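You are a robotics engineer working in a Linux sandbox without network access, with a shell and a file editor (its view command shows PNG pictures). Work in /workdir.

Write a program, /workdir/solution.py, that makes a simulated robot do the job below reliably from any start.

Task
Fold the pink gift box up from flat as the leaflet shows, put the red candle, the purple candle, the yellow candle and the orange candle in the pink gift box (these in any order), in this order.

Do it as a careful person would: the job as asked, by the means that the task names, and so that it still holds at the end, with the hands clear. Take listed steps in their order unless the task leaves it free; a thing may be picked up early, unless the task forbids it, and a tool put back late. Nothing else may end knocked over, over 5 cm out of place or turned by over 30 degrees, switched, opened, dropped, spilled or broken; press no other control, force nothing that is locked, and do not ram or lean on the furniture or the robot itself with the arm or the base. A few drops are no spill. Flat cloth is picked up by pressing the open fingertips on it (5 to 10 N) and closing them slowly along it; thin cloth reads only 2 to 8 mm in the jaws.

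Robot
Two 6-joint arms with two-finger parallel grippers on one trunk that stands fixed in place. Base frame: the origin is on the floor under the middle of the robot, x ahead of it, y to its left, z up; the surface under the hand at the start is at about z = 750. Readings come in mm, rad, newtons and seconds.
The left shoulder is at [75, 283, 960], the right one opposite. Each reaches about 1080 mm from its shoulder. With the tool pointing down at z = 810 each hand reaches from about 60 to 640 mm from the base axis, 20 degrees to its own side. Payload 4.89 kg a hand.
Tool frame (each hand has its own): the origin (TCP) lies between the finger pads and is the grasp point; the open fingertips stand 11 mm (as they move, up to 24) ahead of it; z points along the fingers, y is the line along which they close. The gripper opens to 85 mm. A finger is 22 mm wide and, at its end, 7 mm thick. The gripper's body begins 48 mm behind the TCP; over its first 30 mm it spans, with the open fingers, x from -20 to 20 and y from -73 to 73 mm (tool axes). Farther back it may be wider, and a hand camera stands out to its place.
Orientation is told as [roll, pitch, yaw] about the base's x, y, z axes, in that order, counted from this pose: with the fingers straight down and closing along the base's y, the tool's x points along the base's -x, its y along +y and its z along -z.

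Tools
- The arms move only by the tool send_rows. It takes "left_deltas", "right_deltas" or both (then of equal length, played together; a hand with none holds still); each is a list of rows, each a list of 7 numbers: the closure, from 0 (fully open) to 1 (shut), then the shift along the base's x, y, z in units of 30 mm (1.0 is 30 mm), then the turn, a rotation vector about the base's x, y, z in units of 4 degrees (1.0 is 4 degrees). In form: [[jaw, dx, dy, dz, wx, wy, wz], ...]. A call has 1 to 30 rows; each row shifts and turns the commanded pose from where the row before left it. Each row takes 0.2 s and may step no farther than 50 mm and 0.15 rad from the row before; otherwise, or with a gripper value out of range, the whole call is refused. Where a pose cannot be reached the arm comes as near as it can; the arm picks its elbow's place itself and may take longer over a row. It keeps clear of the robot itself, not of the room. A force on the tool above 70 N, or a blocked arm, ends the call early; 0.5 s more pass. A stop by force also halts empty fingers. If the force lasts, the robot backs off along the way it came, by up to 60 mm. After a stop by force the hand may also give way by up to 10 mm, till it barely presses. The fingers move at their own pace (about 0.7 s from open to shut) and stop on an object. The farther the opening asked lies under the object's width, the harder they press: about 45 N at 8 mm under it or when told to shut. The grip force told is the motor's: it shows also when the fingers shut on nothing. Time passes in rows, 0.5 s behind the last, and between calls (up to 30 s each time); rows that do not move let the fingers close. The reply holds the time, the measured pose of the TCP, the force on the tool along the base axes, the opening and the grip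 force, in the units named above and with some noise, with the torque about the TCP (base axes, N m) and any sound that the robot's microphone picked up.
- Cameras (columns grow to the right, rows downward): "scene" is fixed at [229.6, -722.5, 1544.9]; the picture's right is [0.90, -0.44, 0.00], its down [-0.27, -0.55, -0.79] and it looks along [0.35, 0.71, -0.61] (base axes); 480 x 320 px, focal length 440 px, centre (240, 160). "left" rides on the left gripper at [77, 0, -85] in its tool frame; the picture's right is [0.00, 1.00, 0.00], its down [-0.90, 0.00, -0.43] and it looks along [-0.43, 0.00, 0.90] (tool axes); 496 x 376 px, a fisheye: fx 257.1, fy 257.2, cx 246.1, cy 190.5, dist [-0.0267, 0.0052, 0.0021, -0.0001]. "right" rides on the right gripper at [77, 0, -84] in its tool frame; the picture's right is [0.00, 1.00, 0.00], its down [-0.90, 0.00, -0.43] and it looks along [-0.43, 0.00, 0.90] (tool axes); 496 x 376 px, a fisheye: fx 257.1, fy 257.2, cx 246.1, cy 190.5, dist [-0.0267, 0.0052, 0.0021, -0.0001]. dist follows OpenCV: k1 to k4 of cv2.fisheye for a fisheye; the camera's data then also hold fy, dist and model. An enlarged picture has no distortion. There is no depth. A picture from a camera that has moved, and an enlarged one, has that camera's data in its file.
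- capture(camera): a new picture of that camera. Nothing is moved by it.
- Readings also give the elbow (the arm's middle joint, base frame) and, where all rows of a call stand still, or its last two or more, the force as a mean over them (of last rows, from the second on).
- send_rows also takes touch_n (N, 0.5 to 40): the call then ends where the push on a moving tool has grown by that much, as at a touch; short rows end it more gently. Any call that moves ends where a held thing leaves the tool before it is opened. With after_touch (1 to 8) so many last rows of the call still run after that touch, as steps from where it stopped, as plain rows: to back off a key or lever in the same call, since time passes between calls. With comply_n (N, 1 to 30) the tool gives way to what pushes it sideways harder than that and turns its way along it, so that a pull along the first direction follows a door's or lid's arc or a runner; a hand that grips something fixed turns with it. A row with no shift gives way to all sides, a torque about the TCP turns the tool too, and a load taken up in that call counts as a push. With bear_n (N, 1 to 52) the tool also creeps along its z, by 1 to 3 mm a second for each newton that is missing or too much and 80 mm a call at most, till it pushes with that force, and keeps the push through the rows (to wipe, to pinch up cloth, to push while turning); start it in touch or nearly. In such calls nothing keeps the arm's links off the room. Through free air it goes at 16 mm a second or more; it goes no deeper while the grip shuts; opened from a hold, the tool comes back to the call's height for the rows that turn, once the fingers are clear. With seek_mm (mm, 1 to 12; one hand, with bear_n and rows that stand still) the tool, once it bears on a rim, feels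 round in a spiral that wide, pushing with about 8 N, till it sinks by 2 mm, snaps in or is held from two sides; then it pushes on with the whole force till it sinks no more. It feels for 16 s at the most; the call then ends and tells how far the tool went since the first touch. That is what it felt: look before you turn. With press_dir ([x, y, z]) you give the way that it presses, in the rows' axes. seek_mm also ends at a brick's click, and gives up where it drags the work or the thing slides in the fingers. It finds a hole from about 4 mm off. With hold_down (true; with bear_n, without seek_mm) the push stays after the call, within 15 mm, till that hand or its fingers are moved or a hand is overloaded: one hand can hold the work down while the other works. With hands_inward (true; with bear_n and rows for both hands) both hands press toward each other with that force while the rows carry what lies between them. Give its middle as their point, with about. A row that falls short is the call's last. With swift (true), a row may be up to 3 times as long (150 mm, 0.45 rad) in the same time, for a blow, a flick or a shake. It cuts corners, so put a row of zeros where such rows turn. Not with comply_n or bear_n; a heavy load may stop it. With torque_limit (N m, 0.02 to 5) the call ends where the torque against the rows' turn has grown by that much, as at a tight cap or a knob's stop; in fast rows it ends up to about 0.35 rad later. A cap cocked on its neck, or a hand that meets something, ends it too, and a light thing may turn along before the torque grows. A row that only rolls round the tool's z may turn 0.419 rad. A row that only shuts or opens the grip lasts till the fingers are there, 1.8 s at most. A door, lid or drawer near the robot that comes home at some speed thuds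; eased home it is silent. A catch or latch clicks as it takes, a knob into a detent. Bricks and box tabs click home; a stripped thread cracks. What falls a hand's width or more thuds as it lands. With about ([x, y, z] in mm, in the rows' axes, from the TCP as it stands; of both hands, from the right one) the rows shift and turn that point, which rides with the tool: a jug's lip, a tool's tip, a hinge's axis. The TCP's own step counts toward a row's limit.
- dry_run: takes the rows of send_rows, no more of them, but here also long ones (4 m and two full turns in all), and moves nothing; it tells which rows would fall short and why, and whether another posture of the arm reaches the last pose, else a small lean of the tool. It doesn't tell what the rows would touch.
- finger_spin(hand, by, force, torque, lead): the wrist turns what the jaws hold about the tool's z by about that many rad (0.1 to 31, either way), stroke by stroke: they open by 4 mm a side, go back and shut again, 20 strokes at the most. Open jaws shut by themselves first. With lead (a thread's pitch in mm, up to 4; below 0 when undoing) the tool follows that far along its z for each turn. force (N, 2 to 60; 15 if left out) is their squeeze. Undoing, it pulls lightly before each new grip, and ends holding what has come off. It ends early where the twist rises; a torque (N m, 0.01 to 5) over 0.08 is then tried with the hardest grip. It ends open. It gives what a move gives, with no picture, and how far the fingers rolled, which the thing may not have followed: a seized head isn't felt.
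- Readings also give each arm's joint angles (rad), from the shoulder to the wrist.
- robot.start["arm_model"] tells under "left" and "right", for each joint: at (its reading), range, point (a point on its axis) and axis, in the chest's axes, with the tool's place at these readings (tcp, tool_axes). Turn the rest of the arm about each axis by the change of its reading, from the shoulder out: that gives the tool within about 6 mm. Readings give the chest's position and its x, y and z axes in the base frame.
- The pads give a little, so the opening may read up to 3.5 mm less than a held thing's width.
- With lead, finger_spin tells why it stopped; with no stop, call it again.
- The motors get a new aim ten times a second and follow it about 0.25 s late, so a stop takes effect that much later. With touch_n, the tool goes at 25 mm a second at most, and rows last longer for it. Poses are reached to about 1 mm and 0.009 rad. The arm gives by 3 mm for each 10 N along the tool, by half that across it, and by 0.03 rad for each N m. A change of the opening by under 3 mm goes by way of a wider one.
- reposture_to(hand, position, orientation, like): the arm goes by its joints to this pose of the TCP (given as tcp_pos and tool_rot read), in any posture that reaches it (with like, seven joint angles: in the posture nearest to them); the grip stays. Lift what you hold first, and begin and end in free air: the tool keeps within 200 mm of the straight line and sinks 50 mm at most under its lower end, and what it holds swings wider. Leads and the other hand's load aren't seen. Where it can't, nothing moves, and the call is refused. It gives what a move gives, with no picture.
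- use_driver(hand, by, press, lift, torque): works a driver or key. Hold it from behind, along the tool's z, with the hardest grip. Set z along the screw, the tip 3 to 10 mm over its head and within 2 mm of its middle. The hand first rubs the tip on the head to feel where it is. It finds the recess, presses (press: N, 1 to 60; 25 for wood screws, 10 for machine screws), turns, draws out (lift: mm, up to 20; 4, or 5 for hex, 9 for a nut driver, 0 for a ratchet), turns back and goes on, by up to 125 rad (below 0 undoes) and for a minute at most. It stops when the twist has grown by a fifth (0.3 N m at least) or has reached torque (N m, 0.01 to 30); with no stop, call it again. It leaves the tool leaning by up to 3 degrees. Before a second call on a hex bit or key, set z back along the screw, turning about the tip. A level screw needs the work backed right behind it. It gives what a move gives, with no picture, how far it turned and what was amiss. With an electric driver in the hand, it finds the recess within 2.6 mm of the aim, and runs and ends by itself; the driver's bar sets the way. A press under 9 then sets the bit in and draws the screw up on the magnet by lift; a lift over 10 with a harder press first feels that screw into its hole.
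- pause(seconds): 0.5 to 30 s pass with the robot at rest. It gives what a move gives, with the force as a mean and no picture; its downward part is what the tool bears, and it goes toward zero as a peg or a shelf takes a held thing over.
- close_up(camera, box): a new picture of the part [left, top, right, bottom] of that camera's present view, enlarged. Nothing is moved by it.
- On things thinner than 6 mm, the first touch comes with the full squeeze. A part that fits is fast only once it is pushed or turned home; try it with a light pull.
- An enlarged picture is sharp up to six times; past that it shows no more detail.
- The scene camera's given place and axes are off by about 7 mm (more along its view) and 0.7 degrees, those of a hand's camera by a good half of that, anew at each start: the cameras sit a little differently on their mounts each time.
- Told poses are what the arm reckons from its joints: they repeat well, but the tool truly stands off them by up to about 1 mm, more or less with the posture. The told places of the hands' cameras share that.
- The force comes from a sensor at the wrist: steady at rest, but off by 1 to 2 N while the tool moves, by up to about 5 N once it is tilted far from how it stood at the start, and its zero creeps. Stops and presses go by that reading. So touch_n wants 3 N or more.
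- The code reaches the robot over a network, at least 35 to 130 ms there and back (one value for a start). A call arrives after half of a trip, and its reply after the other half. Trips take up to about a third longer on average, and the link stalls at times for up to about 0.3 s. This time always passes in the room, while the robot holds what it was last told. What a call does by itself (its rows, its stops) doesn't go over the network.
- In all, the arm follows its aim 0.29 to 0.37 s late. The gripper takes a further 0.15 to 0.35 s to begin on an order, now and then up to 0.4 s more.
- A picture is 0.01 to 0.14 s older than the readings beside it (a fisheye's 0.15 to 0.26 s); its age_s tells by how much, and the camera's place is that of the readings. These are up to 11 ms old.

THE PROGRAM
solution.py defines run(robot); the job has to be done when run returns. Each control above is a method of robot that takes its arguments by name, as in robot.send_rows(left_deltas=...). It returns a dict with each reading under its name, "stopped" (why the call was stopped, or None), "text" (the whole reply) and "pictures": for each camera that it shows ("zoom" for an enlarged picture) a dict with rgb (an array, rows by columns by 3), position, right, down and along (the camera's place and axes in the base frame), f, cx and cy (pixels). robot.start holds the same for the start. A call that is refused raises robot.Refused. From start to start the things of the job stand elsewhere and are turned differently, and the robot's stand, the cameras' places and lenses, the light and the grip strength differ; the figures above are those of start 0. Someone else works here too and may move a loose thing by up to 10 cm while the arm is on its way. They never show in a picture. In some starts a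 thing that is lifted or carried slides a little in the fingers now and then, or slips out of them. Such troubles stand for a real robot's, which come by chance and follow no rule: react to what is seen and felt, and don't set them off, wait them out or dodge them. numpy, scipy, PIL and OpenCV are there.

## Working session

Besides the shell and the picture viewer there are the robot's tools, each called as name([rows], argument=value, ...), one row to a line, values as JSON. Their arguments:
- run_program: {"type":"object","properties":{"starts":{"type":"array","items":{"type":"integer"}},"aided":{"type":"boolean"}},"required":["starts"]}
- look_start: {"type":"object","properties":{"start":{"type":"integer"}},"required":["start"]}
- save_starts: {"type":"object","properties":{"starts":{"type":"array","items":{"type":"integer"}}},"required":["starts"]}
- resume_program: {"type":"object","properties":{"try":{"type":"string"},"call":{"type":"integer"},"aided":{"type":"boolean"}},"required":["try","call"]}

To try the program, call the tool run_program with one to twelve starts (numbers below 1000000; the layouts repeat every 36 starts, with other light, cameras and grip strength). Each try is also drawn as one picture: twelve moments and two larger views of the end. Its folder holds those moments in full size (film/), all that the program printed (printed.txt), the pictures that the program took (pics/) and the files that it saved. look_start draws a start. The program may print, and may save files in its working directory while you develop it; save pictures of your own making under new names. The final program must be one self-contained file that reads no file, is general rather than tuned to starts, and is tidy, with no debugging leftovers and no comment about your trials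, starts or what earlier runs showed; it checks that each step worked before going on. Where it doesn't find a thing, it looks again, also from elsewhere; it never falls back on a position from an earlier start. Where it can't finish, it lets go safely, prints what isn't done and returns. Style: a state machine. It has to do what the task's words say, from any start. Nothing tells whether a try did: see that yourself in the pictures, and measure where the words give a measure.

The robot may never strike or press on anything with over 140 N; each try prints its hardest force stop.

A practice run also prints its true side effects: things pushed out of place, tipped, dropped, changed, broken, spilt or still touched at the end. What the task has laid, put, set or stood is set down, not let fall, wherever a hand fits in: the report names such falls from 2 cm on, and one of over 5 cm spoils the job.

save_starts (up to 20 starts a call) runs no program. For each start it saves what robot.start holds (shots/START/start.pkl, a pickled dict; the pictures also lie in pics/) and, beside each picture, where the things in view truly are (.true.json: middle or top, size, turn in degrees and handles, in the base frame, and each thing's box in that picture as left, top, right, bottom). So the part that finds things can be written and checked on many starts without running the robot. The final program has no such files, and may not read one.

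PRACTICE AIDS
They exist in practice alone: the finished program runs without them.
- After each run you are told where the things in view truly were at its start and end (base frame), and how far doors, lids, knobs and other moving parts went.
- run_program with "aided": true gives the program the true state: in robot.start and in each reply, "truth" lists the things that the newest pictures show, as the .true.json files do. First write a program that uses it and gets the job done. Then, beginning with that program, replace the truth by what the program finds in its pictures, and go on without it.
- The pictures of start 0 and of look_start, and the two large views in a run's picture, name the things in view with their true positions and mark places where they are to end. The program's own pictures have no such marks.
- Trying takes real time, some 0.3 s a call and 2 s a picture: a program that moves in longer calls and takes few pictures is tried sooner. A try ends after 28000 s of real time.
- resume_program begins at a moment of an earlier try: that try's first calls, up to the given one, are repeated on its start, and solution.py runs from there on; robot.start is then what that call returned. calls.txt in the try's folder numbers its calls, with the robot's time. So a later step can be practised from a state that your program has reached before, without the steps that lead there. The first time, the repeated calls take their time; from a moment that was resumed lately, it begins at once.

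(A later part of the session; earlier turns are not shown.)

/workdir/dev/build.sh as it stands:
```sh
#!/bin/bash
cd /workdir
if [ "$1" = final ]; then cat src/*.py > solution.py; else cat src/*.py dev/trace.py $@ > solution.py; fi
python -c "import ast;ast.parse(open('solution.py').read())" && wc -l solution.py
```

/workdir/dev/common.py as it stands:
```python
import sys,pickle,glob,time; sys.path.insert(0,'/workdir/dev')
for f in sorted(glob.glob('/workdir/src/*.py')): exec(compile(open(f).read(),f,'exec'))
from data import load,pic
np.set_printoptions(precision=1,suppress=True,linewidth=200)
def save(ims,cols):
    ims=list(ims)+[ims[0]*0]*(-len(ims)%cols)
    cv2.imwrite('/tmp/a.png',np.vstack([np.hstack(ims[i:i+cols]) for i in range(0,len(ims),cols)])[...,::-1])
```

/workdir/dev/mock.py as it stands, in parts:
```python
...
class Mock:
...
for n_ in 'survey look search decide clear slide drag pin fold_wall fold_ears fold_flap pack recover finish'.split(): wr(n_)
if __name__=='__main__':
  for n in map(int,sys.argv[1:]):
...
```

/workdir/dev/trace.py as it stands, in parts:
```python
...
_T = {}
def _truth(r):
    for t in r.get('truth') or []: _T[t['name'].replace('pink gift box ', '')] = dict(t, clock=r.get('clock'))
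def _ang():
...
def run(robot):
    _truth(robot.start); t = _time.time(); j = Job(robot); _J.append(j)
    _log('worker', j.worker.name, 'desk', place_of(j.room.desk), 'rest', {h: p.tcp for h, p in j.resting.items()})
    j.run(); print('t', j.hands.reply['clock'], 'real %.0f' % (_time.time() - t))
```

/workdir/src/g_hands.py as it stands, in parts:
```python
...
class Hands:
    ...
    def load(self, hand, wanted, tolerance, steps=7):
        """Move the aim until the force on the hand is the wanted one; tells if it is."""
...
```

```bash
cd /workdir; export OMP_NUM_THREADS=1; (python dev/mock.py 9 14 > /tmp/o2 2>&1 &  python dev/mock.py 6 17; wait; cat /tmp/o2) | cut -c1-200; dev/build.sh
```

```text
done
6 CCpwpwDDpefDpefkkkkk t591 calls 226 pics 38 real 125 
done
17 CpwDpwpefDpefkkkkk t564 calls 207 pics 34 real 48 
done
9 pwpwpefDpefkkkkk t518 calls 185 pics 30 real 44 room 10@fold_ears
done
14 pwDpwpefCDpefkkkkk t556 calls 206 pics 34 real 44 reach 0@pack
1765 solution.py
```

run_program(starts=[2,22,1,6,14,33], aided=true)

```text
start 2: the program crashed; ended at 17 s after 7 calls; force stops 0; side effects: none; picture: runs/041_start2/film.png
truly, at the start (base frame, mm): pink gift box middle [822.0, -457.0, 751.0], turned -139.0 degrees; red candle middle [1006.0, -243.0, 769.0], turned 10.0 degrees; pink gift box inside top [825.0, -460.0, 753.0], turned -139.0 degrees; purple candle middle [867.0, -182.0, 769.0], turned -86.0 degrees; yellow candle middle [486.0, -486.0, 769.0], turned 11.0 degrees; orange candle middle [572.0, -563.0, 769.0], turned 92.0 degrees; green t-shirt middle [414.0, -801.0, 781.0], its own corners (two of the hem, then the upper outer ends) [[370.0, -805.0, 752.0], [419.0, -772.0, 751.0], [452.0, -718.0, 751.0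], [406.0, -861.0, 751.0]], the middle of its top edge [473.0, -770.0, 769.0], 20% lying open; pink gift box right inner wall middle [683.0, -577.0, 751.0], turned to 0.0 degrees (shut 90.0, open 0.0); pink gift box right wall top middle [705.0, -558.0, 751.0], turned to 0.0 degrees (shut 90.0, open 0.0); pink gift box right front ear middle [668.0, -469.0, 751.0], turned to 0.0 degrees (shut 90.0, open 0.0); pink gift box right outer wall middle [727.0, -539.0, 751.0], turned to 0.0 degrees (shut 90.0, open 0.0); pink gift box right back ear middle [788.0, -608.0, 751.0], turned to 0.0 degrees (shut 90.0, open 0.0)
truly, at the end (base frame, mm): pink gift box middle [822.0, -457.0, 751.0], turned -139.0 degrees; red candle middle [1006.0, -243.0, 769.0], turned 10.0 degrees; pink gift box inside top [825.0, -460.0, 753.0], turned -139.0 degrees; purple candle middle [867.0, -182.0, 769.0], turned -86.0 degrees; yellow candle middle [486.0, -486.0, 769.0], turned 11.0 degrees; orange candle middle [572.0, -563.0, 769.0], turned 92.0 degrees; pink gift box front wall middle [761.0, -387.0, 751.0], turned to 0.0 degrees (shut 90.0, open 0.0); pink gift box left front ear middle [856.0, -306.0, 751.0], turned to 0.0 degrees (shut 90.0, open 0.0); pink gift box left outer wall middle [917.0, -375.0, 751.0], turned to 0.0 degrees (shut 90.0, open 0.0); pink gift box right front ear middle [668.0, -469.0, 751.0], turned to 0.0 degrees (shut 90.0, open 0.0); pink gift box left wall top middle [939.0, -356.0, 751.0], turned to 0.0 degrees (shut 90.0, open 0.0); pink gift box right outer wall middle [727.0, -539.0, 751.0], turned to 0.0 degrees (shut 90.0, open 0.0); pink gift box back wall middle [883.0, -528.0, 751.0], turned to 0.0 degrees (shut 90.0, open 0.0); pink gift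 box left inner wall middle [961.0, -337.0, 751.0], turned to 0.0 degrees (shut 90.0, open 0.0); pink gift box right wall top middle [705.0, -558.0, 751.0], turned to 0.0 degrees (shut 90.0, open 0.0); pink gift box left back ear middle [976.0, -445.0, 751.0], turned to 0.0 degrees (shut 90.0, open 0.0)
truly, parts that move: pink gift box right inner wall turns from 90 (shut) to 0 (open) degrees: 0 at the start, 0 to 0 on the way, 0 at the end; pink gift box right wall top turns from 90 (shut) to 0 (open) degrees: 0 at the start, 0 to 0 on the way, 0 at the end; pink gift box right front ear turns from 90 (shut) to 0 (open) degrees: 0 at the start, 0 to 0 on the way, 0 at the end; pink gift box right outer wall turns from 90 (shut) to 0 (open) degrees: 0 at the start, 0 to 0 on the way, 0 at the end; pink gift box right back ear turns from 90 (shut) to 0 (open) degrees: 0 at the start, 0 to 0 on the way, 0 at the end; pink gift box front wall turns from 90 (shut) to 0 (open) degrees: 0 at the start, 0 to 0 on the way, 0 at the end; pink gift box back wall turns from 90 (shut) to 0 (open) degrees: 0 at the start, 0 to 0 on the way, 0 at the end; pink gift box left front ear turns from 90 (shut) to 0 (open) degrees: 0 at the start, 0 to 0 on the way, 0 at the end
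Traceback (most recent call last):
  File "solution.py", line 1765, in run
    j.run(); print('t', j.hands.reply['clock'], 'real %.0f' % (_time.time() - t))
    ~~~~~^^
  File "solution.py", line 1236, in run
    state = state()
  File "solution.py", line 1733, in wrapped
    r = fn(self, *a, **k)
  File "solution.py", line 1341, in survey
    found = self.locate(pictures, self.box, calibrate=True)
  File "solution.py", line 1745, in locate
    e = ('err %s %.1f' % (r[0].frame.into(b['centre'])[:2], wrap(b['yaw'] - r[0].frame.yaw, 180)) + ' age %.0f' % (self.hands.reply['clock'] - b['clock'])) if b else ''
                                                                                                                   ~~~~~~~~~~~~~~~~~~~~~~~~~~^~~~~~~~~~~~
TypeError: unsupported operand type(s) for -: 'float' and 'NoneType'

start 22: the program crashed; ended at 18 s after 7 calls; force stops 0; side effects: none; picture: runs/041_start22/film.png
truly, at the start (base frame, mm): pink gift box middle [790.0, 341.0, 751.0], turned 96.0 degrees; red candle middle [926.0, 596.0, 769.0], turned -149.0 degrees; pink gift box inside top [787.0, 340.0, 753.0], turned 96.0 degrees; purple candle middle [694.0, 590.0, 769.0], turned -154.0 degrees; yellow candle middle [679.0, -66.0, 769.0], turned -17.0 degrees; orange candle middle [763.0, -29.0, 769.0], turned 92.0 degrees; pink gift box right back ear middle [687.0, 455.0, 751.0], turned to 0.0 degrees (shut 90.0, open 0.0); pink gift box left back ear middle [712.0, 208.0, 751.0], turned to 0.0 degrees (shut 90.0, open 0.0); pink gift box back wall middle [698.0, 331.0, 751.0], turned to 0.0 degrees (shut 90.0, open 0.0); pink gift box right inner wall middle [772.0, 524.0, 751.0], turned to 0.0 degrees (shut 90.0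, open 0.0); pink gift box left inner wall middle [809.0, 157.0, 751.0], turned to 0.0 degrees (shut 90.0, open 0.0); pink gift box right wall top middle [775.0, 495.0, 751.0], turned to 0.0 degrees (shut 90.0, open 0.0); pink gift box right outer wall middle [778.0, 465.0, 751.0], turned to 0.0 degrees (shut 90.0, open 0.0); pink gift box left wall top middle [806.0, 187.0, 751.0], turned to 0.0 degrees (shut 90.0, open 0.0); pink gift box left outer wall middle [803.0, 216.0, 751.0], turned to 0.0 degrees (shut 90.0, open 0.0); green t-shirt middle [810.0, -224.0, 781.0], its own corners (two of the hem, then the upper outer ends) [[781.0, -258.0, 752.0], [792.0, -200.0, 751.0], [777.0, -138.0, 751.0], [846.0, -272.0, 751.0]], the middle of its top edge [829.0, -160.0, 769.0], 20% lying open
truly, at the end (base frame, mm): pink gift box middle [790.0, 341.0, 751.0], turned 96.0 degrees; pink gift box inside top [787.0, 340.0, 753.0], turned 96.0 degrees; purple candle middle [694.0, 590.0, 769.0], turned -154.0 degrees; yellow candle middle [679.0, -66.0, 769.0], turned -17.0 degrees; orange candle middle [763.0, -29.0, 769.0], turned 92.0 degrees; pink gift box left outer wall middle [803.0, 216.0, 751.0], turned to 0.0 degrees (shut 90.0, open 0.0); pink gift box left wall top middle [806.0, 187.0, 751.0], turned to 0.0 degrees (shut 90.0, open 0.0); pink gift box left back ear middle [712.0, 208.0, 751.0], turned to 0.0 degrees (shut 90.0, open 0.0); pink gift box left inner wall middle [809.0, 157.0, 751.0], turned to 0.0 degrees (shut 90.0, open 0.0); pink gift box back wall middle [698.0, 331.0, 751.0], turned to 0.0 degrees (shut 90.0, open 0.0); pink gift box left front ear middle [894.0, 226.0, 751.0], turned to 0.0 degrees (shut 90.0, open 0.0); pink gift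 box front wall middle [883.0, 350.0, 751.0], turned to 0.0 degrees (shut 90.0, open 0.0); pink gift box right outer wall middle [778.0, 465.0, 751.0], turned to 0.0 degrees (shut 90.0, open 0.0); pink gift box right back ear middle [687.0, 455.0, 751.0], turned to 0.0 degrees (shut 90.0, open 0.0); pink gift box right front ear middle [869.0, 474.0, 751.0], turned to 0.0 degrees (shut 90.0, open 0.0); pink gift box right wall top middle [775.0, 495.0, 751.0], turned to 0.0 degrees (shut 90.0, open 0.0)
truly, parts that move: pink gift box right back ear turns from 90 (shut) to 0 (open) degrees: 0 at the start, 0 to 0 on the way, 0 at the end; pink gift box left back ear turns from 90 (shut) to 0 (open) degrees: 0 at the start, 0 to 0 on the way, 0 at the end; pink gift box back wall turns from 90 (shut) to 0 (open) degrees: 0 at the start, 0 to 0 on the way, 0 at the end; pink gift box right inner wall turns from 90 (shut) to 0 (open) degrees: 0 at the start, 0 to 0 on the way, 0 at the end; pink gift box left inner wall turns from 90 (shut) to 0 (open) degrees: 0 at the start, 0 to 0 on the way, 0 at the end; pink gift box right wall top turns from 90 (shut) to 0 (open) degrees: 0 at the start, 0 to 0 on the way, 0 at the end; pink gift box right outer wall turns from 90 (shut) to 0 (open) degrees: 0 at the start, 0 to 0 on the way, 0 at the end; pink gift box left wall top turns from 90 (shut) to 0 (open) degrees: 0 at the start, 0 to 0 on the way, 0 at the end
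Traceback (most recent call last):
  File "solution.py", line 1765, in run
    j.run(); print('t', j.hands.reply['clock'], 'real %.0f' % (_time.time() - t))
    ~~~~~^^
  File "solution.py", line 1236, in run
    state = state()
  File "solution.py", line 1733, in wrapped
    r = fn(self, *a, **k)
  File "solution.py", line 1341, in survey
    found = self.locate(pictures, self.box, calibrate=True)
  File "solution.py", line 1745, in locate
    e = ('err %s %.1f' % (r[0].frame.into(b['centre'])[:2], wrap(b['yaw'] - r[0].frame.yaw, 180)) + ' age %.0f' % (self.hands.reply['clock'] - b['clock'])) if b else ''
                                                                                                                   ~~~~~~~~~~~~~~~~~~~~~~~~~~^~~~~~~~~~~~
TypeError: unsupported operand type(s) for -: 'float' and 'NoneType'

start 1: the program crashed; ended at 18 s after 7 calls; force stops 0; side effects: none; picture: runs/041_start1/film.png
truly, at the start (base frame, mm): pink gift box middle [695.0, -394.0, 751.0], turned -107.0 degrees; red candle middle [648.0, -190.0, 769.0], turned 79.0 degrees; pink gift box inside top [699.0, -395.0, 753.0], turned -107.0 degrees; purple candle middle [733.0, -149.0, 769.0], turned 71.0 degrees; yellow candle middle [574.0, -643.0, 769.0], turned 65.0 degrees; orange candle middle [418.0, -614.0, 769.0], turned 8.0 degrees; green t-shirt middle [308.0, -766.0, 781.0], its own corners (two of the hem, then the upper outer ends) [[264.0, -770.0, 752.0], [313.0, -737.0, 751.0], [346.0, -683.0, 751.0], [300.0, -826.0, 751.0]], the middle of its top edge [367.0, -734.0, 769.0], 20% lying open; pink gift box left front ear middle [645.0, -247.0, 751.0], turned to 0.0 degrees (shut 90.0, open 0.0); pink gift box left inner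 wall middle [751.0, -218.0, 751.0], turned to 0.0 degrees (shut 90.0, open 0.0); pink gift box left wall top middle [742.0, -246.0, 751.0], turned to 0.0 degrees (shut 90.0, open 0.0); pink gift box left outer wall middle [733.0, -274.0, 751.0], turned to 0.0 degrees (shut 90.0, open 0.0); pink gift box front wall middle [606.0, -366.0, 751.0], turned to 0.0 degrees (shut 90.0, open 0.0); pink gift box left back ear middle [820.0, -302.0, 751.0], turned to 0.0 degrees (shut 90.0, open 0.0); white laundry tray middle [559.0, -1051.0, 790.0], turned -135.0 degrees
truly, at the end (base frame, mm): pink gift box middle [695.0, -394.0, 751.0], turned -107.0 degrees; red candle middle [648.0, -190.0, 769.0], turned 79.0 degrees; pink gift box inside top [699.0, -395.0, 753.0], turned -107.0 degrees; purple candle middle [733.0, -149.0, 769.0], turned 71.0 degrees; yellow candle middle [574.0, -643.0, 769.0], turned 65.0 degrees; orange candle middle [418.0, -614.0, 769.0], turned 8.0 degrees; pink gift box front wall middle [606.0, -366.0, 751.0], turned to 0.0 degrees (shut 90.0, open 0.0); pink gift box left outer wall middle [733.0, -274.0, 751.0], turned to 0.0 degrees (shut 90.0, open 0.0); pink gift box back wall middle [784.0, -422.0, 751.0], turned to 0.0 degrees (shut 90.0, open 0.0); pink gift box left front ear middle [645.0, -247.0, 751.0], turned to 0.0 degrees (shut 90.0, open 0.0); pink gift box left wall top middle [742.0, -246.0, 751.0], turned to 0.0 degrees (shut 90.0, open 0.0); pink gift box left back ear middle [820.0, -302.0, 751.0], turned to 0.0 degrees (shut 90.0, open 0.0); pink gift box right outer wall middle [658.0, -513.0, 751.0], turned to 0.0 degrees (shut 90.0, open 0.0); pink gift box left inner wall middle [751.0, -218.0, 751.0], turned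 to 0.0 degrees (shut 90.0, open 0.0); pink gift box right front ear middle [570.0, -485.0, 751.0], turned to 0.0 degrees (shut 90.0, open 0.0); pink gift box right wall top middle [649.0, -541.0, 751.0], turned to 0.0 degrees (shut 90.0, open 0.0)
truly, parts that move: pink gift box left front ear turns from 90 (shut) to 0 (open) degrees: 0 at the start, 0 to 0 on the way, 0 at the end; pink gift box left inner wall turns from 90 (shut) to 0 (open) degrees: 0 at the start, 0 to 0 on the way, 0 at the end; pink gift box left wall top turns from 90 (shut) to 0 (open) degrees: 0 at the start, 0 to 0 on the way, 0 at the end; pink gift box left outer wall turns from 90 (shut) to 0 (open) degrees: 0 at the start, 0 to 0 on the way, 0 at the end; pink gift box front wall turns from 90 (shut) to 0 (open) degrees: 0 at the start, 0 to 0 on the way, 0 at the end; pink gift box left back ear turns from 90 (shut) to 0 (open) degrees: 0 at the start, 0 to 0 on the way, 0 at the end; pink gift box right front ear turns from 90 (shut) to 0 (open) degrees: 0 at the start, 0 to 0 on the way, 0 at the end; pink gift box right outer wall turns from 90 (shut) to 0 (open) degrees: 0 at the start, 0 to 0 on the way, 0 at the end
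Traceback (most recent call last):
  File "solution.py", line 1765, in run
    j.run(); print('t', j.hands.reply['clock'], 'real %.0f' % (_time.time() - t))
    ~~~~~^^
  File "solution.py", line 1236, in run
    state = state()
  File "solution.py", line 1733, in wrapped
    r = fn(self, *a, **k)
  File "solution.py", line 1341, in survey
    found = self.locate(pictures, self.box, calibrate=True)
  File "solution.py", line 1745, in locate
    e = ('err %s %.1f' % (r[0].frame.into(b['centre'])[:2], wrap(b['yaw'] - r[0].frame.yaw, 180)) + ' age %.0f' % (self.hands.reply['clock'] - b['clock'])) if b else ''
                                                                                                                   ~~~~~~~~~~~~~~~~~~~~~~~~~~^~~~~~~~~~~~
TypeError: unsupported operand type(s) for -: 'float' and 'NoneType'

start 6: the program crashed; ended at 19 s after 7 calls; force stops 0; side effects: none; picture: runs/041_start6/film.png
truly, at the start (base frame, mm): pink gift box middle [598.0, 263.0, 751.0], turned -92.0 degrees; red candle middle [516.0, 489.0, 769.0], turned 12.0 degrees; pink gift box inside top [602.0, 263.0, 753.0], turned -92.0 degrees; purple candle middle [749.0, 429.0, 769.0], turned -78.0 degrees; yellow candle middle [533.0, -81.0, 769.0], turned 114.0 degrees; orange candle middle [635.0, -108.0, 769.0], turned 7.0 degrees; pink gift box left front ear middle [511.0, 391.0, 751.0], turned to 0.0 degrees (shut 90.0, open 0.0); pink gift box front wall middle [505.0, 267.0, 751.0], turned to 0.0 degrees (shut 90.0, open 0.0); pink gift box right inner wall middle [591.0, 79.0, 751.0], turned to 0.0 degrees (shut 90.0, open 0.0); pink gift box right wall top middle [592.0, 109.0, 751.0], turned to 0.0 degrees (shut 90.0,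 open 0.0); pink gift box left outer wall middle [603.0, 388.0, 751.0], turned to 0.0 degrees (shut 90.0, open 0.0); pink gift box left wall top middle [604.0, 418.0, 751.0], turned to 0.0 degrees (shut 90.0, open 0.0); pink gift box left inner wall middle [606.0, 447.0, 751.0], turned to 0.0 degrees (shut 90.0, open 0.0); pink gift box right outer wall middle [593.0, 139.0, 751.0], turned to 0.0 degrees (shut 90.0, open 0.0); green t-shirt middle [559.0, -324.0, 781.0], its own corners (two of the hem, then the upper outer ends) [[531.0, -358.0, 752.0], [542.0, -300.0, 751.0], [527.0, -238.0, 751.0], [596.0, -372.0, 751.0]], the middle of its top edge [579.0, -260.0, 769.0], 20% lying open; pink gift box right back ear middle [685.0, 135.0, 751.0], turned to 0.0 degrees (shut 90.0, open 0.0)
truly, at the end (base frame, mm): pink gift box middle [598.0, 263.0, 751.0], turned -92.0 degrees; pink gift box inside top [602.0, 263.0, 753.0], turned -92.0 degrees; purple candle middle [749.0, 429.0, 769.0], turned -78.0 degrees; yellow candle middle [533.0, -81.0, 769.0], turned 114.0 degrees; orange candle middle [635.0, -108.0, 769.0], turned 7.0 degrees; pink gift box right front ear middle [502.0, 143.0, 751.0], turned to 0.0 degrees (shut 90.0, open 0.0); pink gift box right outer wall middle [593.0, 139.0, 751.0], turned to 0.0 degrees (shut 90.0, open 0.0); pink gift box right wall top middle [592.0, 109.0, 751.0], turned to 0.0 degrees (shut 90.0, open 0.0); pink gift box right inner wall middle [591.0, 79.0, 751.0], turned to 0.0 degrees (shut 90.0, open 0.0); pink gift box front wall middle [505.0, 267.0, 751.0], turned to 0.0 degrees (shut 90.0, open 0.0); pink gift box right back ear middle [685.0, 135.0, 751.0], turned to 0.0 degrees (shut 90.0, open 0.0); pink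 gift box back wall middle [691.0, 260.0, 751.0], turned to 0.0 degrees (shut 90.0, open 0.0); pink gift box left outer wall middle [603.0, 388.0, 751.0], turned to 0.0 degrees (shut 90.0, open 0.0); pink gift box left wall top middle [604.0, 418.0, 751.0], turned to 0.0 degrees (shut 90.0, open 0.0); pink gift box left back ear middle [695.0, 384.0, 751.0], turned to 0.0 degrees (shut 90.0, open 0.0); pink gift box left inner wall middle [606.0, 447.0, 751.0], turned to 0.0 degrees (shut 90.0, open 0.0)
truly, parts that move: pink gift box left front ear turns from 90 (shut) to 0 (open) degrees: 0 at the start, 0 to 0 on the way, 0 at the end; pink gift box front wall turns from 90 (shut) to 0 (open) degrees: 0 at the start, 0 to 0 on the way, 0 at the end; pink gift box right inner wall turns from 90 (shut) to 0 (open) degrees: 0 at the start, 0 to 0 on the way, 0 at the end; pink gift box right wall top turns from 90 (shut) to 0 (open) degrees: 0 at the start, 0 to 0 on the way, 0 at the end; pink gift box left outer wall turns from 90 (shut) to 0 (open) degrees: 0 at the start, 0 to 0 on the way, 0 at the end; pink gift box left wall top turns from 90 (shut) to 0 (open) degrees: 0 at the start, 0 to 0 on the way, 0 at the end; pink gift box left inner wall turns from 90 (shut) to 0 (open) degrees: 0 at the start, 0 to 0 on the way, 0 at the end; pink gift box right outer wall turns from 90 (shut) to 0 (open) degrees: 0 at the start, 0 to 0 on the way, 0 at the end
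Traceback (most recent call last):
  File "solution.py", line 1765, in run
    j.run(); print('t', j.hands.reply['clock'], 'real %.0f' % (_time.time() - t))
    ~~~~~^^
  File "solution.py", line 1236, in run
    state = state()
  File "solution.py", line 1733, in wrapped
    r = fn(self, *a, **k)
  File "solution.py", line 1341, in survey
    found = self.locate(pictures, self.box, calibrate=True)
  File "solution.py", line 1745, in locate
    e = ('err %s %.1f' % (r[0].frame.into(b['centre'])[:2], wrap(b['yaw'] - r[0].frame.yaw, 180)) + ' age %.0f' % (self.hands.reply['clock'] - b['clock'])) if b else ''
                                                                                                                   ~~~~~~~~~~~~~~~~~~~~~~~~~~^~~~~~~~~~~~
TypeError: unsupported operand type(s) for -: 'float' and 'NoneType'

start 14: the program crashed; ended at 16 s after 7 calls; force stops 0; side effects: none; picture: runs/041_start14/film.png
truly, at the start (base frame, mm): pink gift box middle [718.0, -355.0, 751.0], turned 54.0 degrees; red candle middle [1091.0, -240.0, 769.0], turned -24.0 degrees; pink gift box inside top [715.0, -353.0, 753.0], turned 54.0 degrees; purple candle middle [943.0, -284.0, 769.0], turned 174.0 degrees; yellow candle middle [488.0, -454.0, 769.0], turned -11.0 degrees; orange candle middle [424.0, -509.0, 769.0], turned -44.0 degrees; green t-shirt middle [379.0, -695.0, 781.0], its own corners (two of the hem, then the upper outer ends) [[335.0, -699.0, 752.0], [384.0, -666.0, 751.0], [416.0, -612.0, 751.0], [370.0, -755.0, 751.0]], the middle of its top edge [438.0, -664.0, 769.0], 20% lying open; pink gift box left inner wall middle [610.0, -505.0, 751.0], turned to 0.0 degrees (shut 90.0, open 0.0); pink gift box left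 wall top middle [627.0, -481.0, 751.0], turned to 0.0 degrees (shut 90.0, open 0.0); pink gift box left back ear middle [571.0, -403.0, 751.0], turned to 0.0 degrees (shut 90.0, open 0.0); pink gift box right back ear middle [716.0, -201.0, 751.0], turned to 0.0 degrees (shut 90.0, open 0.0); pink gift box left outer wall middle [645.0, -457.0, 751.0], turned to 0.0 degrees (shut 90.0, open 0.0); pink gift box back wall middle [642.0, -301.0, 751.0], turned to 0.0 degrees (shut 90.0, open 0.0); pink gift box left front ear middle [719.0, -510.0, 751.0], turned to 0.0 degrees (shut 90.0, open 0.0); pink gift box right outer wall middle [791.0, -254.0, 751.0], turned to 0.0 degrees (shut 90.0, open 0.0); pink gift box right wall top middle [808.0, -230.0, 751.0], turned to 0.0 degrees (shut 90.0, open 0.0)
truly, at the end (base frame, mm): pink gift box middle [718.0, -355.0, 751.0], turned 54.0 degrees; red candle middle [1091.0, -240.0, 769.0], turned -24.0 degrees; pink gift box inside top [715.0, -353.0, 753.0], turned 54.0 degrees; purple candle middle [943.0, -284.0, 769.0], turned 174.0 degrees; yellow candle middle [488.0, -454.0, 769.0], turned -11.0 degrees; orange candle middle [424.0, -509.0, 769.0], turned -44.0 degrees; pink gift box right outer wall middle [791.0, -254.0, 751.0], turned to 0.0 degrees (shut 90.0, open 0.0); pink gift box right wall top middle [808.0, -230.0, 751.0], turned to 0.0 degrees (shut 90.0, open 0.0); pink gift box right back ear middle [716.0, -201.0, 751.0], turned to 0.0 degrees (shut 90.0, open 0.0); pink gift box right inner wall middle [825.0, -206.0, 751.0], turned to 0.0 degrees (shut 90.0, open 0.0); pink gift box right front ear middle [865.0, -308.0, 751.0], turned to 0.0 degrees (shut 90.0, open 0.0); pink gift box back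 wall middle [642.0, -301.0, 751.0], turned to 0.0 degrees (shut 90.0, open 0.0); pink gift box front wall middle [793.0, -410.0, 751.0], turned to 0.0 degrees (shut 90.0, open 0.0); pink gift box left outer wall middle [645.0, -457.0, 751.0], turned to 0.0 degrees (shut 90.0, open 0.0); pink gift box left back ear middle [571.0, -403.0, 751.0], turned to 0.0 degrees (shut 90.0, open 0.0); pink gift box left front ear middle [719.0, -510.0, 751.0], turned to 0.0 degrees (shut 90.0, open 0.0)
truly, parts that move: pink gift box left inner wall turns from 90 (shut) to 0 (open) degrees: 0 at the start, 0 to 0 on the way, 0 at the end; pink gift box left wall top turns from 90 (shut) to 0 (open) degrees: 0 at the start, 0 to 0 on the way, 0 at the end; pink gift box left back ear turns from 90 (shut) to 0 (open) degrees: 0 at the start, 0 to 0 on the way, 0 at the end; pink gift box right back ear turns from 90 (shut) to 0 (open) degrees: 0 at the start, 0 to 0 on the way, 0 at the end; pink gift box left outer wall turns from 90 (shut) to 0 (open) degrees: 0 at the start, 0 to 0 on the way, 0 at the end; pink gift box back wall turns from 90 (shut) to 0 (open) degrees: 0 at the start, 0 to 0 on the way, 0 at the end; pink gift box left front ear turns from 90 (shut) to 0 (open) degrees: 0 at the start, 0 to 0 on the way, 0 at the end; pink gift box right outer wall turns from 90 (shut) to 0 (open) degrees: 0 at the start, 0 to 0 on the way, 0 at the end
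Traceback (most recent call last):
  File "solution.py", line 1765, in run
    j.run(); print('t', j.hands.reply['clock'], 'real %.0f' % (_time.time() - t))
    ~~~~~^^
  File "solution.py", line 1236, in run
    state = state()
  File "solution.py", line 1733, in wrapped
    r = fn(self, *a, **k)
  File "solution.py", line 1341, in survey
    found = self.locate(pictures, self.box, calibrate=True)
  File "solution.py", line 1745, in locate
    e = ('err %s %.1f' % (r[0].frame.into(b['centre'])[:2], wrap(b['yaw'] - r[0].frame.yaw, 180)) + ' age %.0f' % (self.hands.reply['clock'] - b['clock'])) if b else ''
                                                                                                                   ~~~~~~~~~~~~~~~~~~~~~~~~~~^~~~~~~~~~~~
TypeError: unsupported operand type(s) for -: 'float' and 'NoneType'

start 33: the program crashed; ended at 17 s after 7 calls; force stops 0; side effects: none; picture: runs/041_start33/film.png
truly, at the start (base frame, mm): pink gift box middle [803.0, -337.0, 751.0], turned -138.0 degrees; red candle middle [802.0, -130.0, 769.0], turned -55.0 degrees; pink gift box inside top [805.0, -340.0, 753.0], turned -138.0 degrees; purple candle middle [873.0, -80.0, 769.0], turned 44.0 degrees; yellow candle middle [521.0, -494.0, 769.0], turned 42.0 degrees; orange candle middle [795.0, -559.0, 769.0], turned -124.0 degrees; green t-shirt middle [414.0, -731.0, 781.0], its own corners (two of the hem, then the upper outer ends) [[370.0, -735.0, 752.0], [419.0, -701.0, 751.0], [452.0, -647.0, 751.0], [406.0, -790.0, 751.0]], the middle of its top edge [473.0, -699.0, 769.0], 20% lying open; pink gift box left front ear middle [834.0, -186.0, 751.0], turned to 0.0 degrees (shut 90.0, open 0.0); pink gift box right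 inner wall middle [665.0, -460.0, 751.0], turned to 0.0 degrees (shut 90.0, open 0.0); pink gift box front wall middle [741.0, -268.0, 751.0], turned to 0.0 degrees (shut 90.0, open 0.0); pink gift box right wall top middle [687.0, -441.0, 751.0], turned to 0.0 degrees (shut 90.0, open 0.0); pink gift box right outer wall middle [709.0, -421.0, 751.0], turned to 0.0 degrees (shut 90.0, open 0.0); pink gift box right front ear middle [649.0, -352.0, 751.0], turned to 0.0 degrees (shut 90.0, open 0.0); pink gift box right back ear middle [771.0, -489.0, 751.0], turned to 0.0 degrees (shut 90.0, open 0.0); pink gift box left outer wall middle [896.0, -254.0, 751.0], turned to 0.0 degrees (shut 90.0, open 0.0); pink gift box left wall top middle [918.0, -234.0, 751.0], turned to 0.0 degrees (shut 90.0, open 0.0)
truly, at the end (base frame, mm): pink gift box middle [803.0, -337.0, 751.0], turned -138.0 degrees; red candle middle [802.0, -130.0, 769.0], turned -55.0 degrees; pink gift box inside top [805.0, -340.0, 753.0], turned -138.0 degrees; purple candle middle [873.0, -80.0, 769.0], turned 44.0 degrees; yellow candle middle [521.0, -494.0, 769.0], turned 42.0 degrees; orange candle middle [795.0, -559.0, 769.0], turned -124.0 degrees; pink gift box front wall middle [741.0, -268.0, 751.0], turned to 0.0 degrees (shut 90.0, open 0.0); pink gift box back wall middle [865.0, -407.0, 751.0], turned to -0.0 degrees (shut 90.0, open 0.0); pink gift box left outer wall middle [896.0, -254.0, 751.0], turned to 0.0 degrees (shut 90.0, open 0.0); pink gift box right outer wall middle [709.0, -421.0, 751.0], turned to 0.0 degrees (shut 90.0, open 0.0); pink gift box left front ear middle [834.0, -186.0, 751.0], turned to 0.0 degrees (shut 90.0, open 0.0); pink gift box right front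 ear middle [649.0, -352.0, 751.0], turned to 0.0 degrees (shut 90.0, open 0.0); pink gift box left wall top middle [918.0, -234.0, 751.0], turned to 0.0 degrees (shut 90.0, open 0.0); pink gift box right wall top middle [687.0, -441.0, 751.0], turned to 0.0 degrees (shut 90.0, open 0.0); pink gift box left back ear middle [957.0, -323.0, 751.0], turned to 0.0 degrees (shut 90.0, open 0.0); pink gift box right back ear middle [771.0, -489.0, 751.0], turned to 0.0 degrees (shut 90.0, open 0.0)
truly, parts that move: pink gift box left front ear turns from 90 (shut) to 0 (open) degrees: 0 at the start, 0 to 0 on the way, 0 at the end; pink gift box right inner wall turns from 90 (shut) to 0 (open) degrees: 0 at the start, 0 to 0 on the way, 0 at the end; pink gift box front wall turns from 90 (shut) to 0 (open) degrees: 0 at the start, 0 to 0 on the way, 0 at the end; pink gift box right wall top turns from 90 (shut) to 0 (open) degrees: 0 at the start, 0 to 0 on the way, 0 at the end; pink gift box right outer wall turns from 90 (shut) to 0 (open) degrees: 0 at the start, 0 to 0 on the way, 0 at the end; pink gift box right front ear turns from 90 (shut) to 0 (open) degrees: 0 at the start, 0 to 0 on the way, 0 at the end; pink gift box right back ear turns from 90 (shut) to 0 (open) degrees: 0 at the start, 0 to 0 on the way, 0 at the end; pink gift box left outer wall turns from 90 (shut) to 0 (open) degrees: 0 at the start, 0 to 0 on the way, 0 at the end
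Traceback (most recent call last):
  File "solution.py", line 1765, in run
    j.run(); print('t', j.hands.reply['clock'], 'real %.0f' % (_time.time() - t))
    ~~~~~^^
  File "solution.py", line 1236, in run
    state = state()
  File "solution.py", line 1733, in wrapped
    r = fn(self, *a, **k)
  File "solution.py", line 1341, in survey
    found = self.locate(pictures, self.box, calibrate=True)
  File "solution.py", line 1745, in locate
    e = ('err %s %.1f' % (r[0].frame.into(b['centre'])[:2], wrap(b['yaw'] - r[0].frame.yaw, 180)) + ' age %.0f' % (self.hands.reply['clock'] - b['clock'])) if b else ''
                                                                                                                   ~~~~~~~~~~~~~~~~~~~~~~~~~~^~~~~~~~~~~~
TypeError: unsupported operand type(s) for -: 'float' and 'NoneType'
```

```bash
cd /workdir; python - <<'EOF'
s=open('dev/trace.py').read()
s=s.replace("def _truth(r):\n","_CK = [0.0]\ndef _truth(r):\n    _CK[0] = r.get('clock') or _CK[0]\n").replace("dict(t, clock=r.get('clock'))","dict(t, clock=_CK[0])")
open('dev/trace.py','w').write(s)
EOF
cat > dev/smoke.py <<'EOF'
"""Runs the traced build on the mock, with a truth list, to catch slips in the tracing."""
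import os; os.makedirs('/tmp/smoke',exist_ok=True); os.chdir('/tmp/smoke')
exec(open('/workdir/dev/mock.py').read().replace("if __name__=='__main__':","if 0:"))
exec(open('/workdir/dev/trace.py').read())
n=int(sys.argv[1]); m=Mock(n); T=load(n)[1]; _cap=m.capture
def cap(camera):
    r=_cap(camera); return dict(pictures=r['pictures'],truth=list(T.values()),text='')
m.capture=cap; run(m)
EOF
python dev/smoke.py 25; dev/build.sh
```

```text
done
t 508.69999999998436 real 31
1767 solution.py
```

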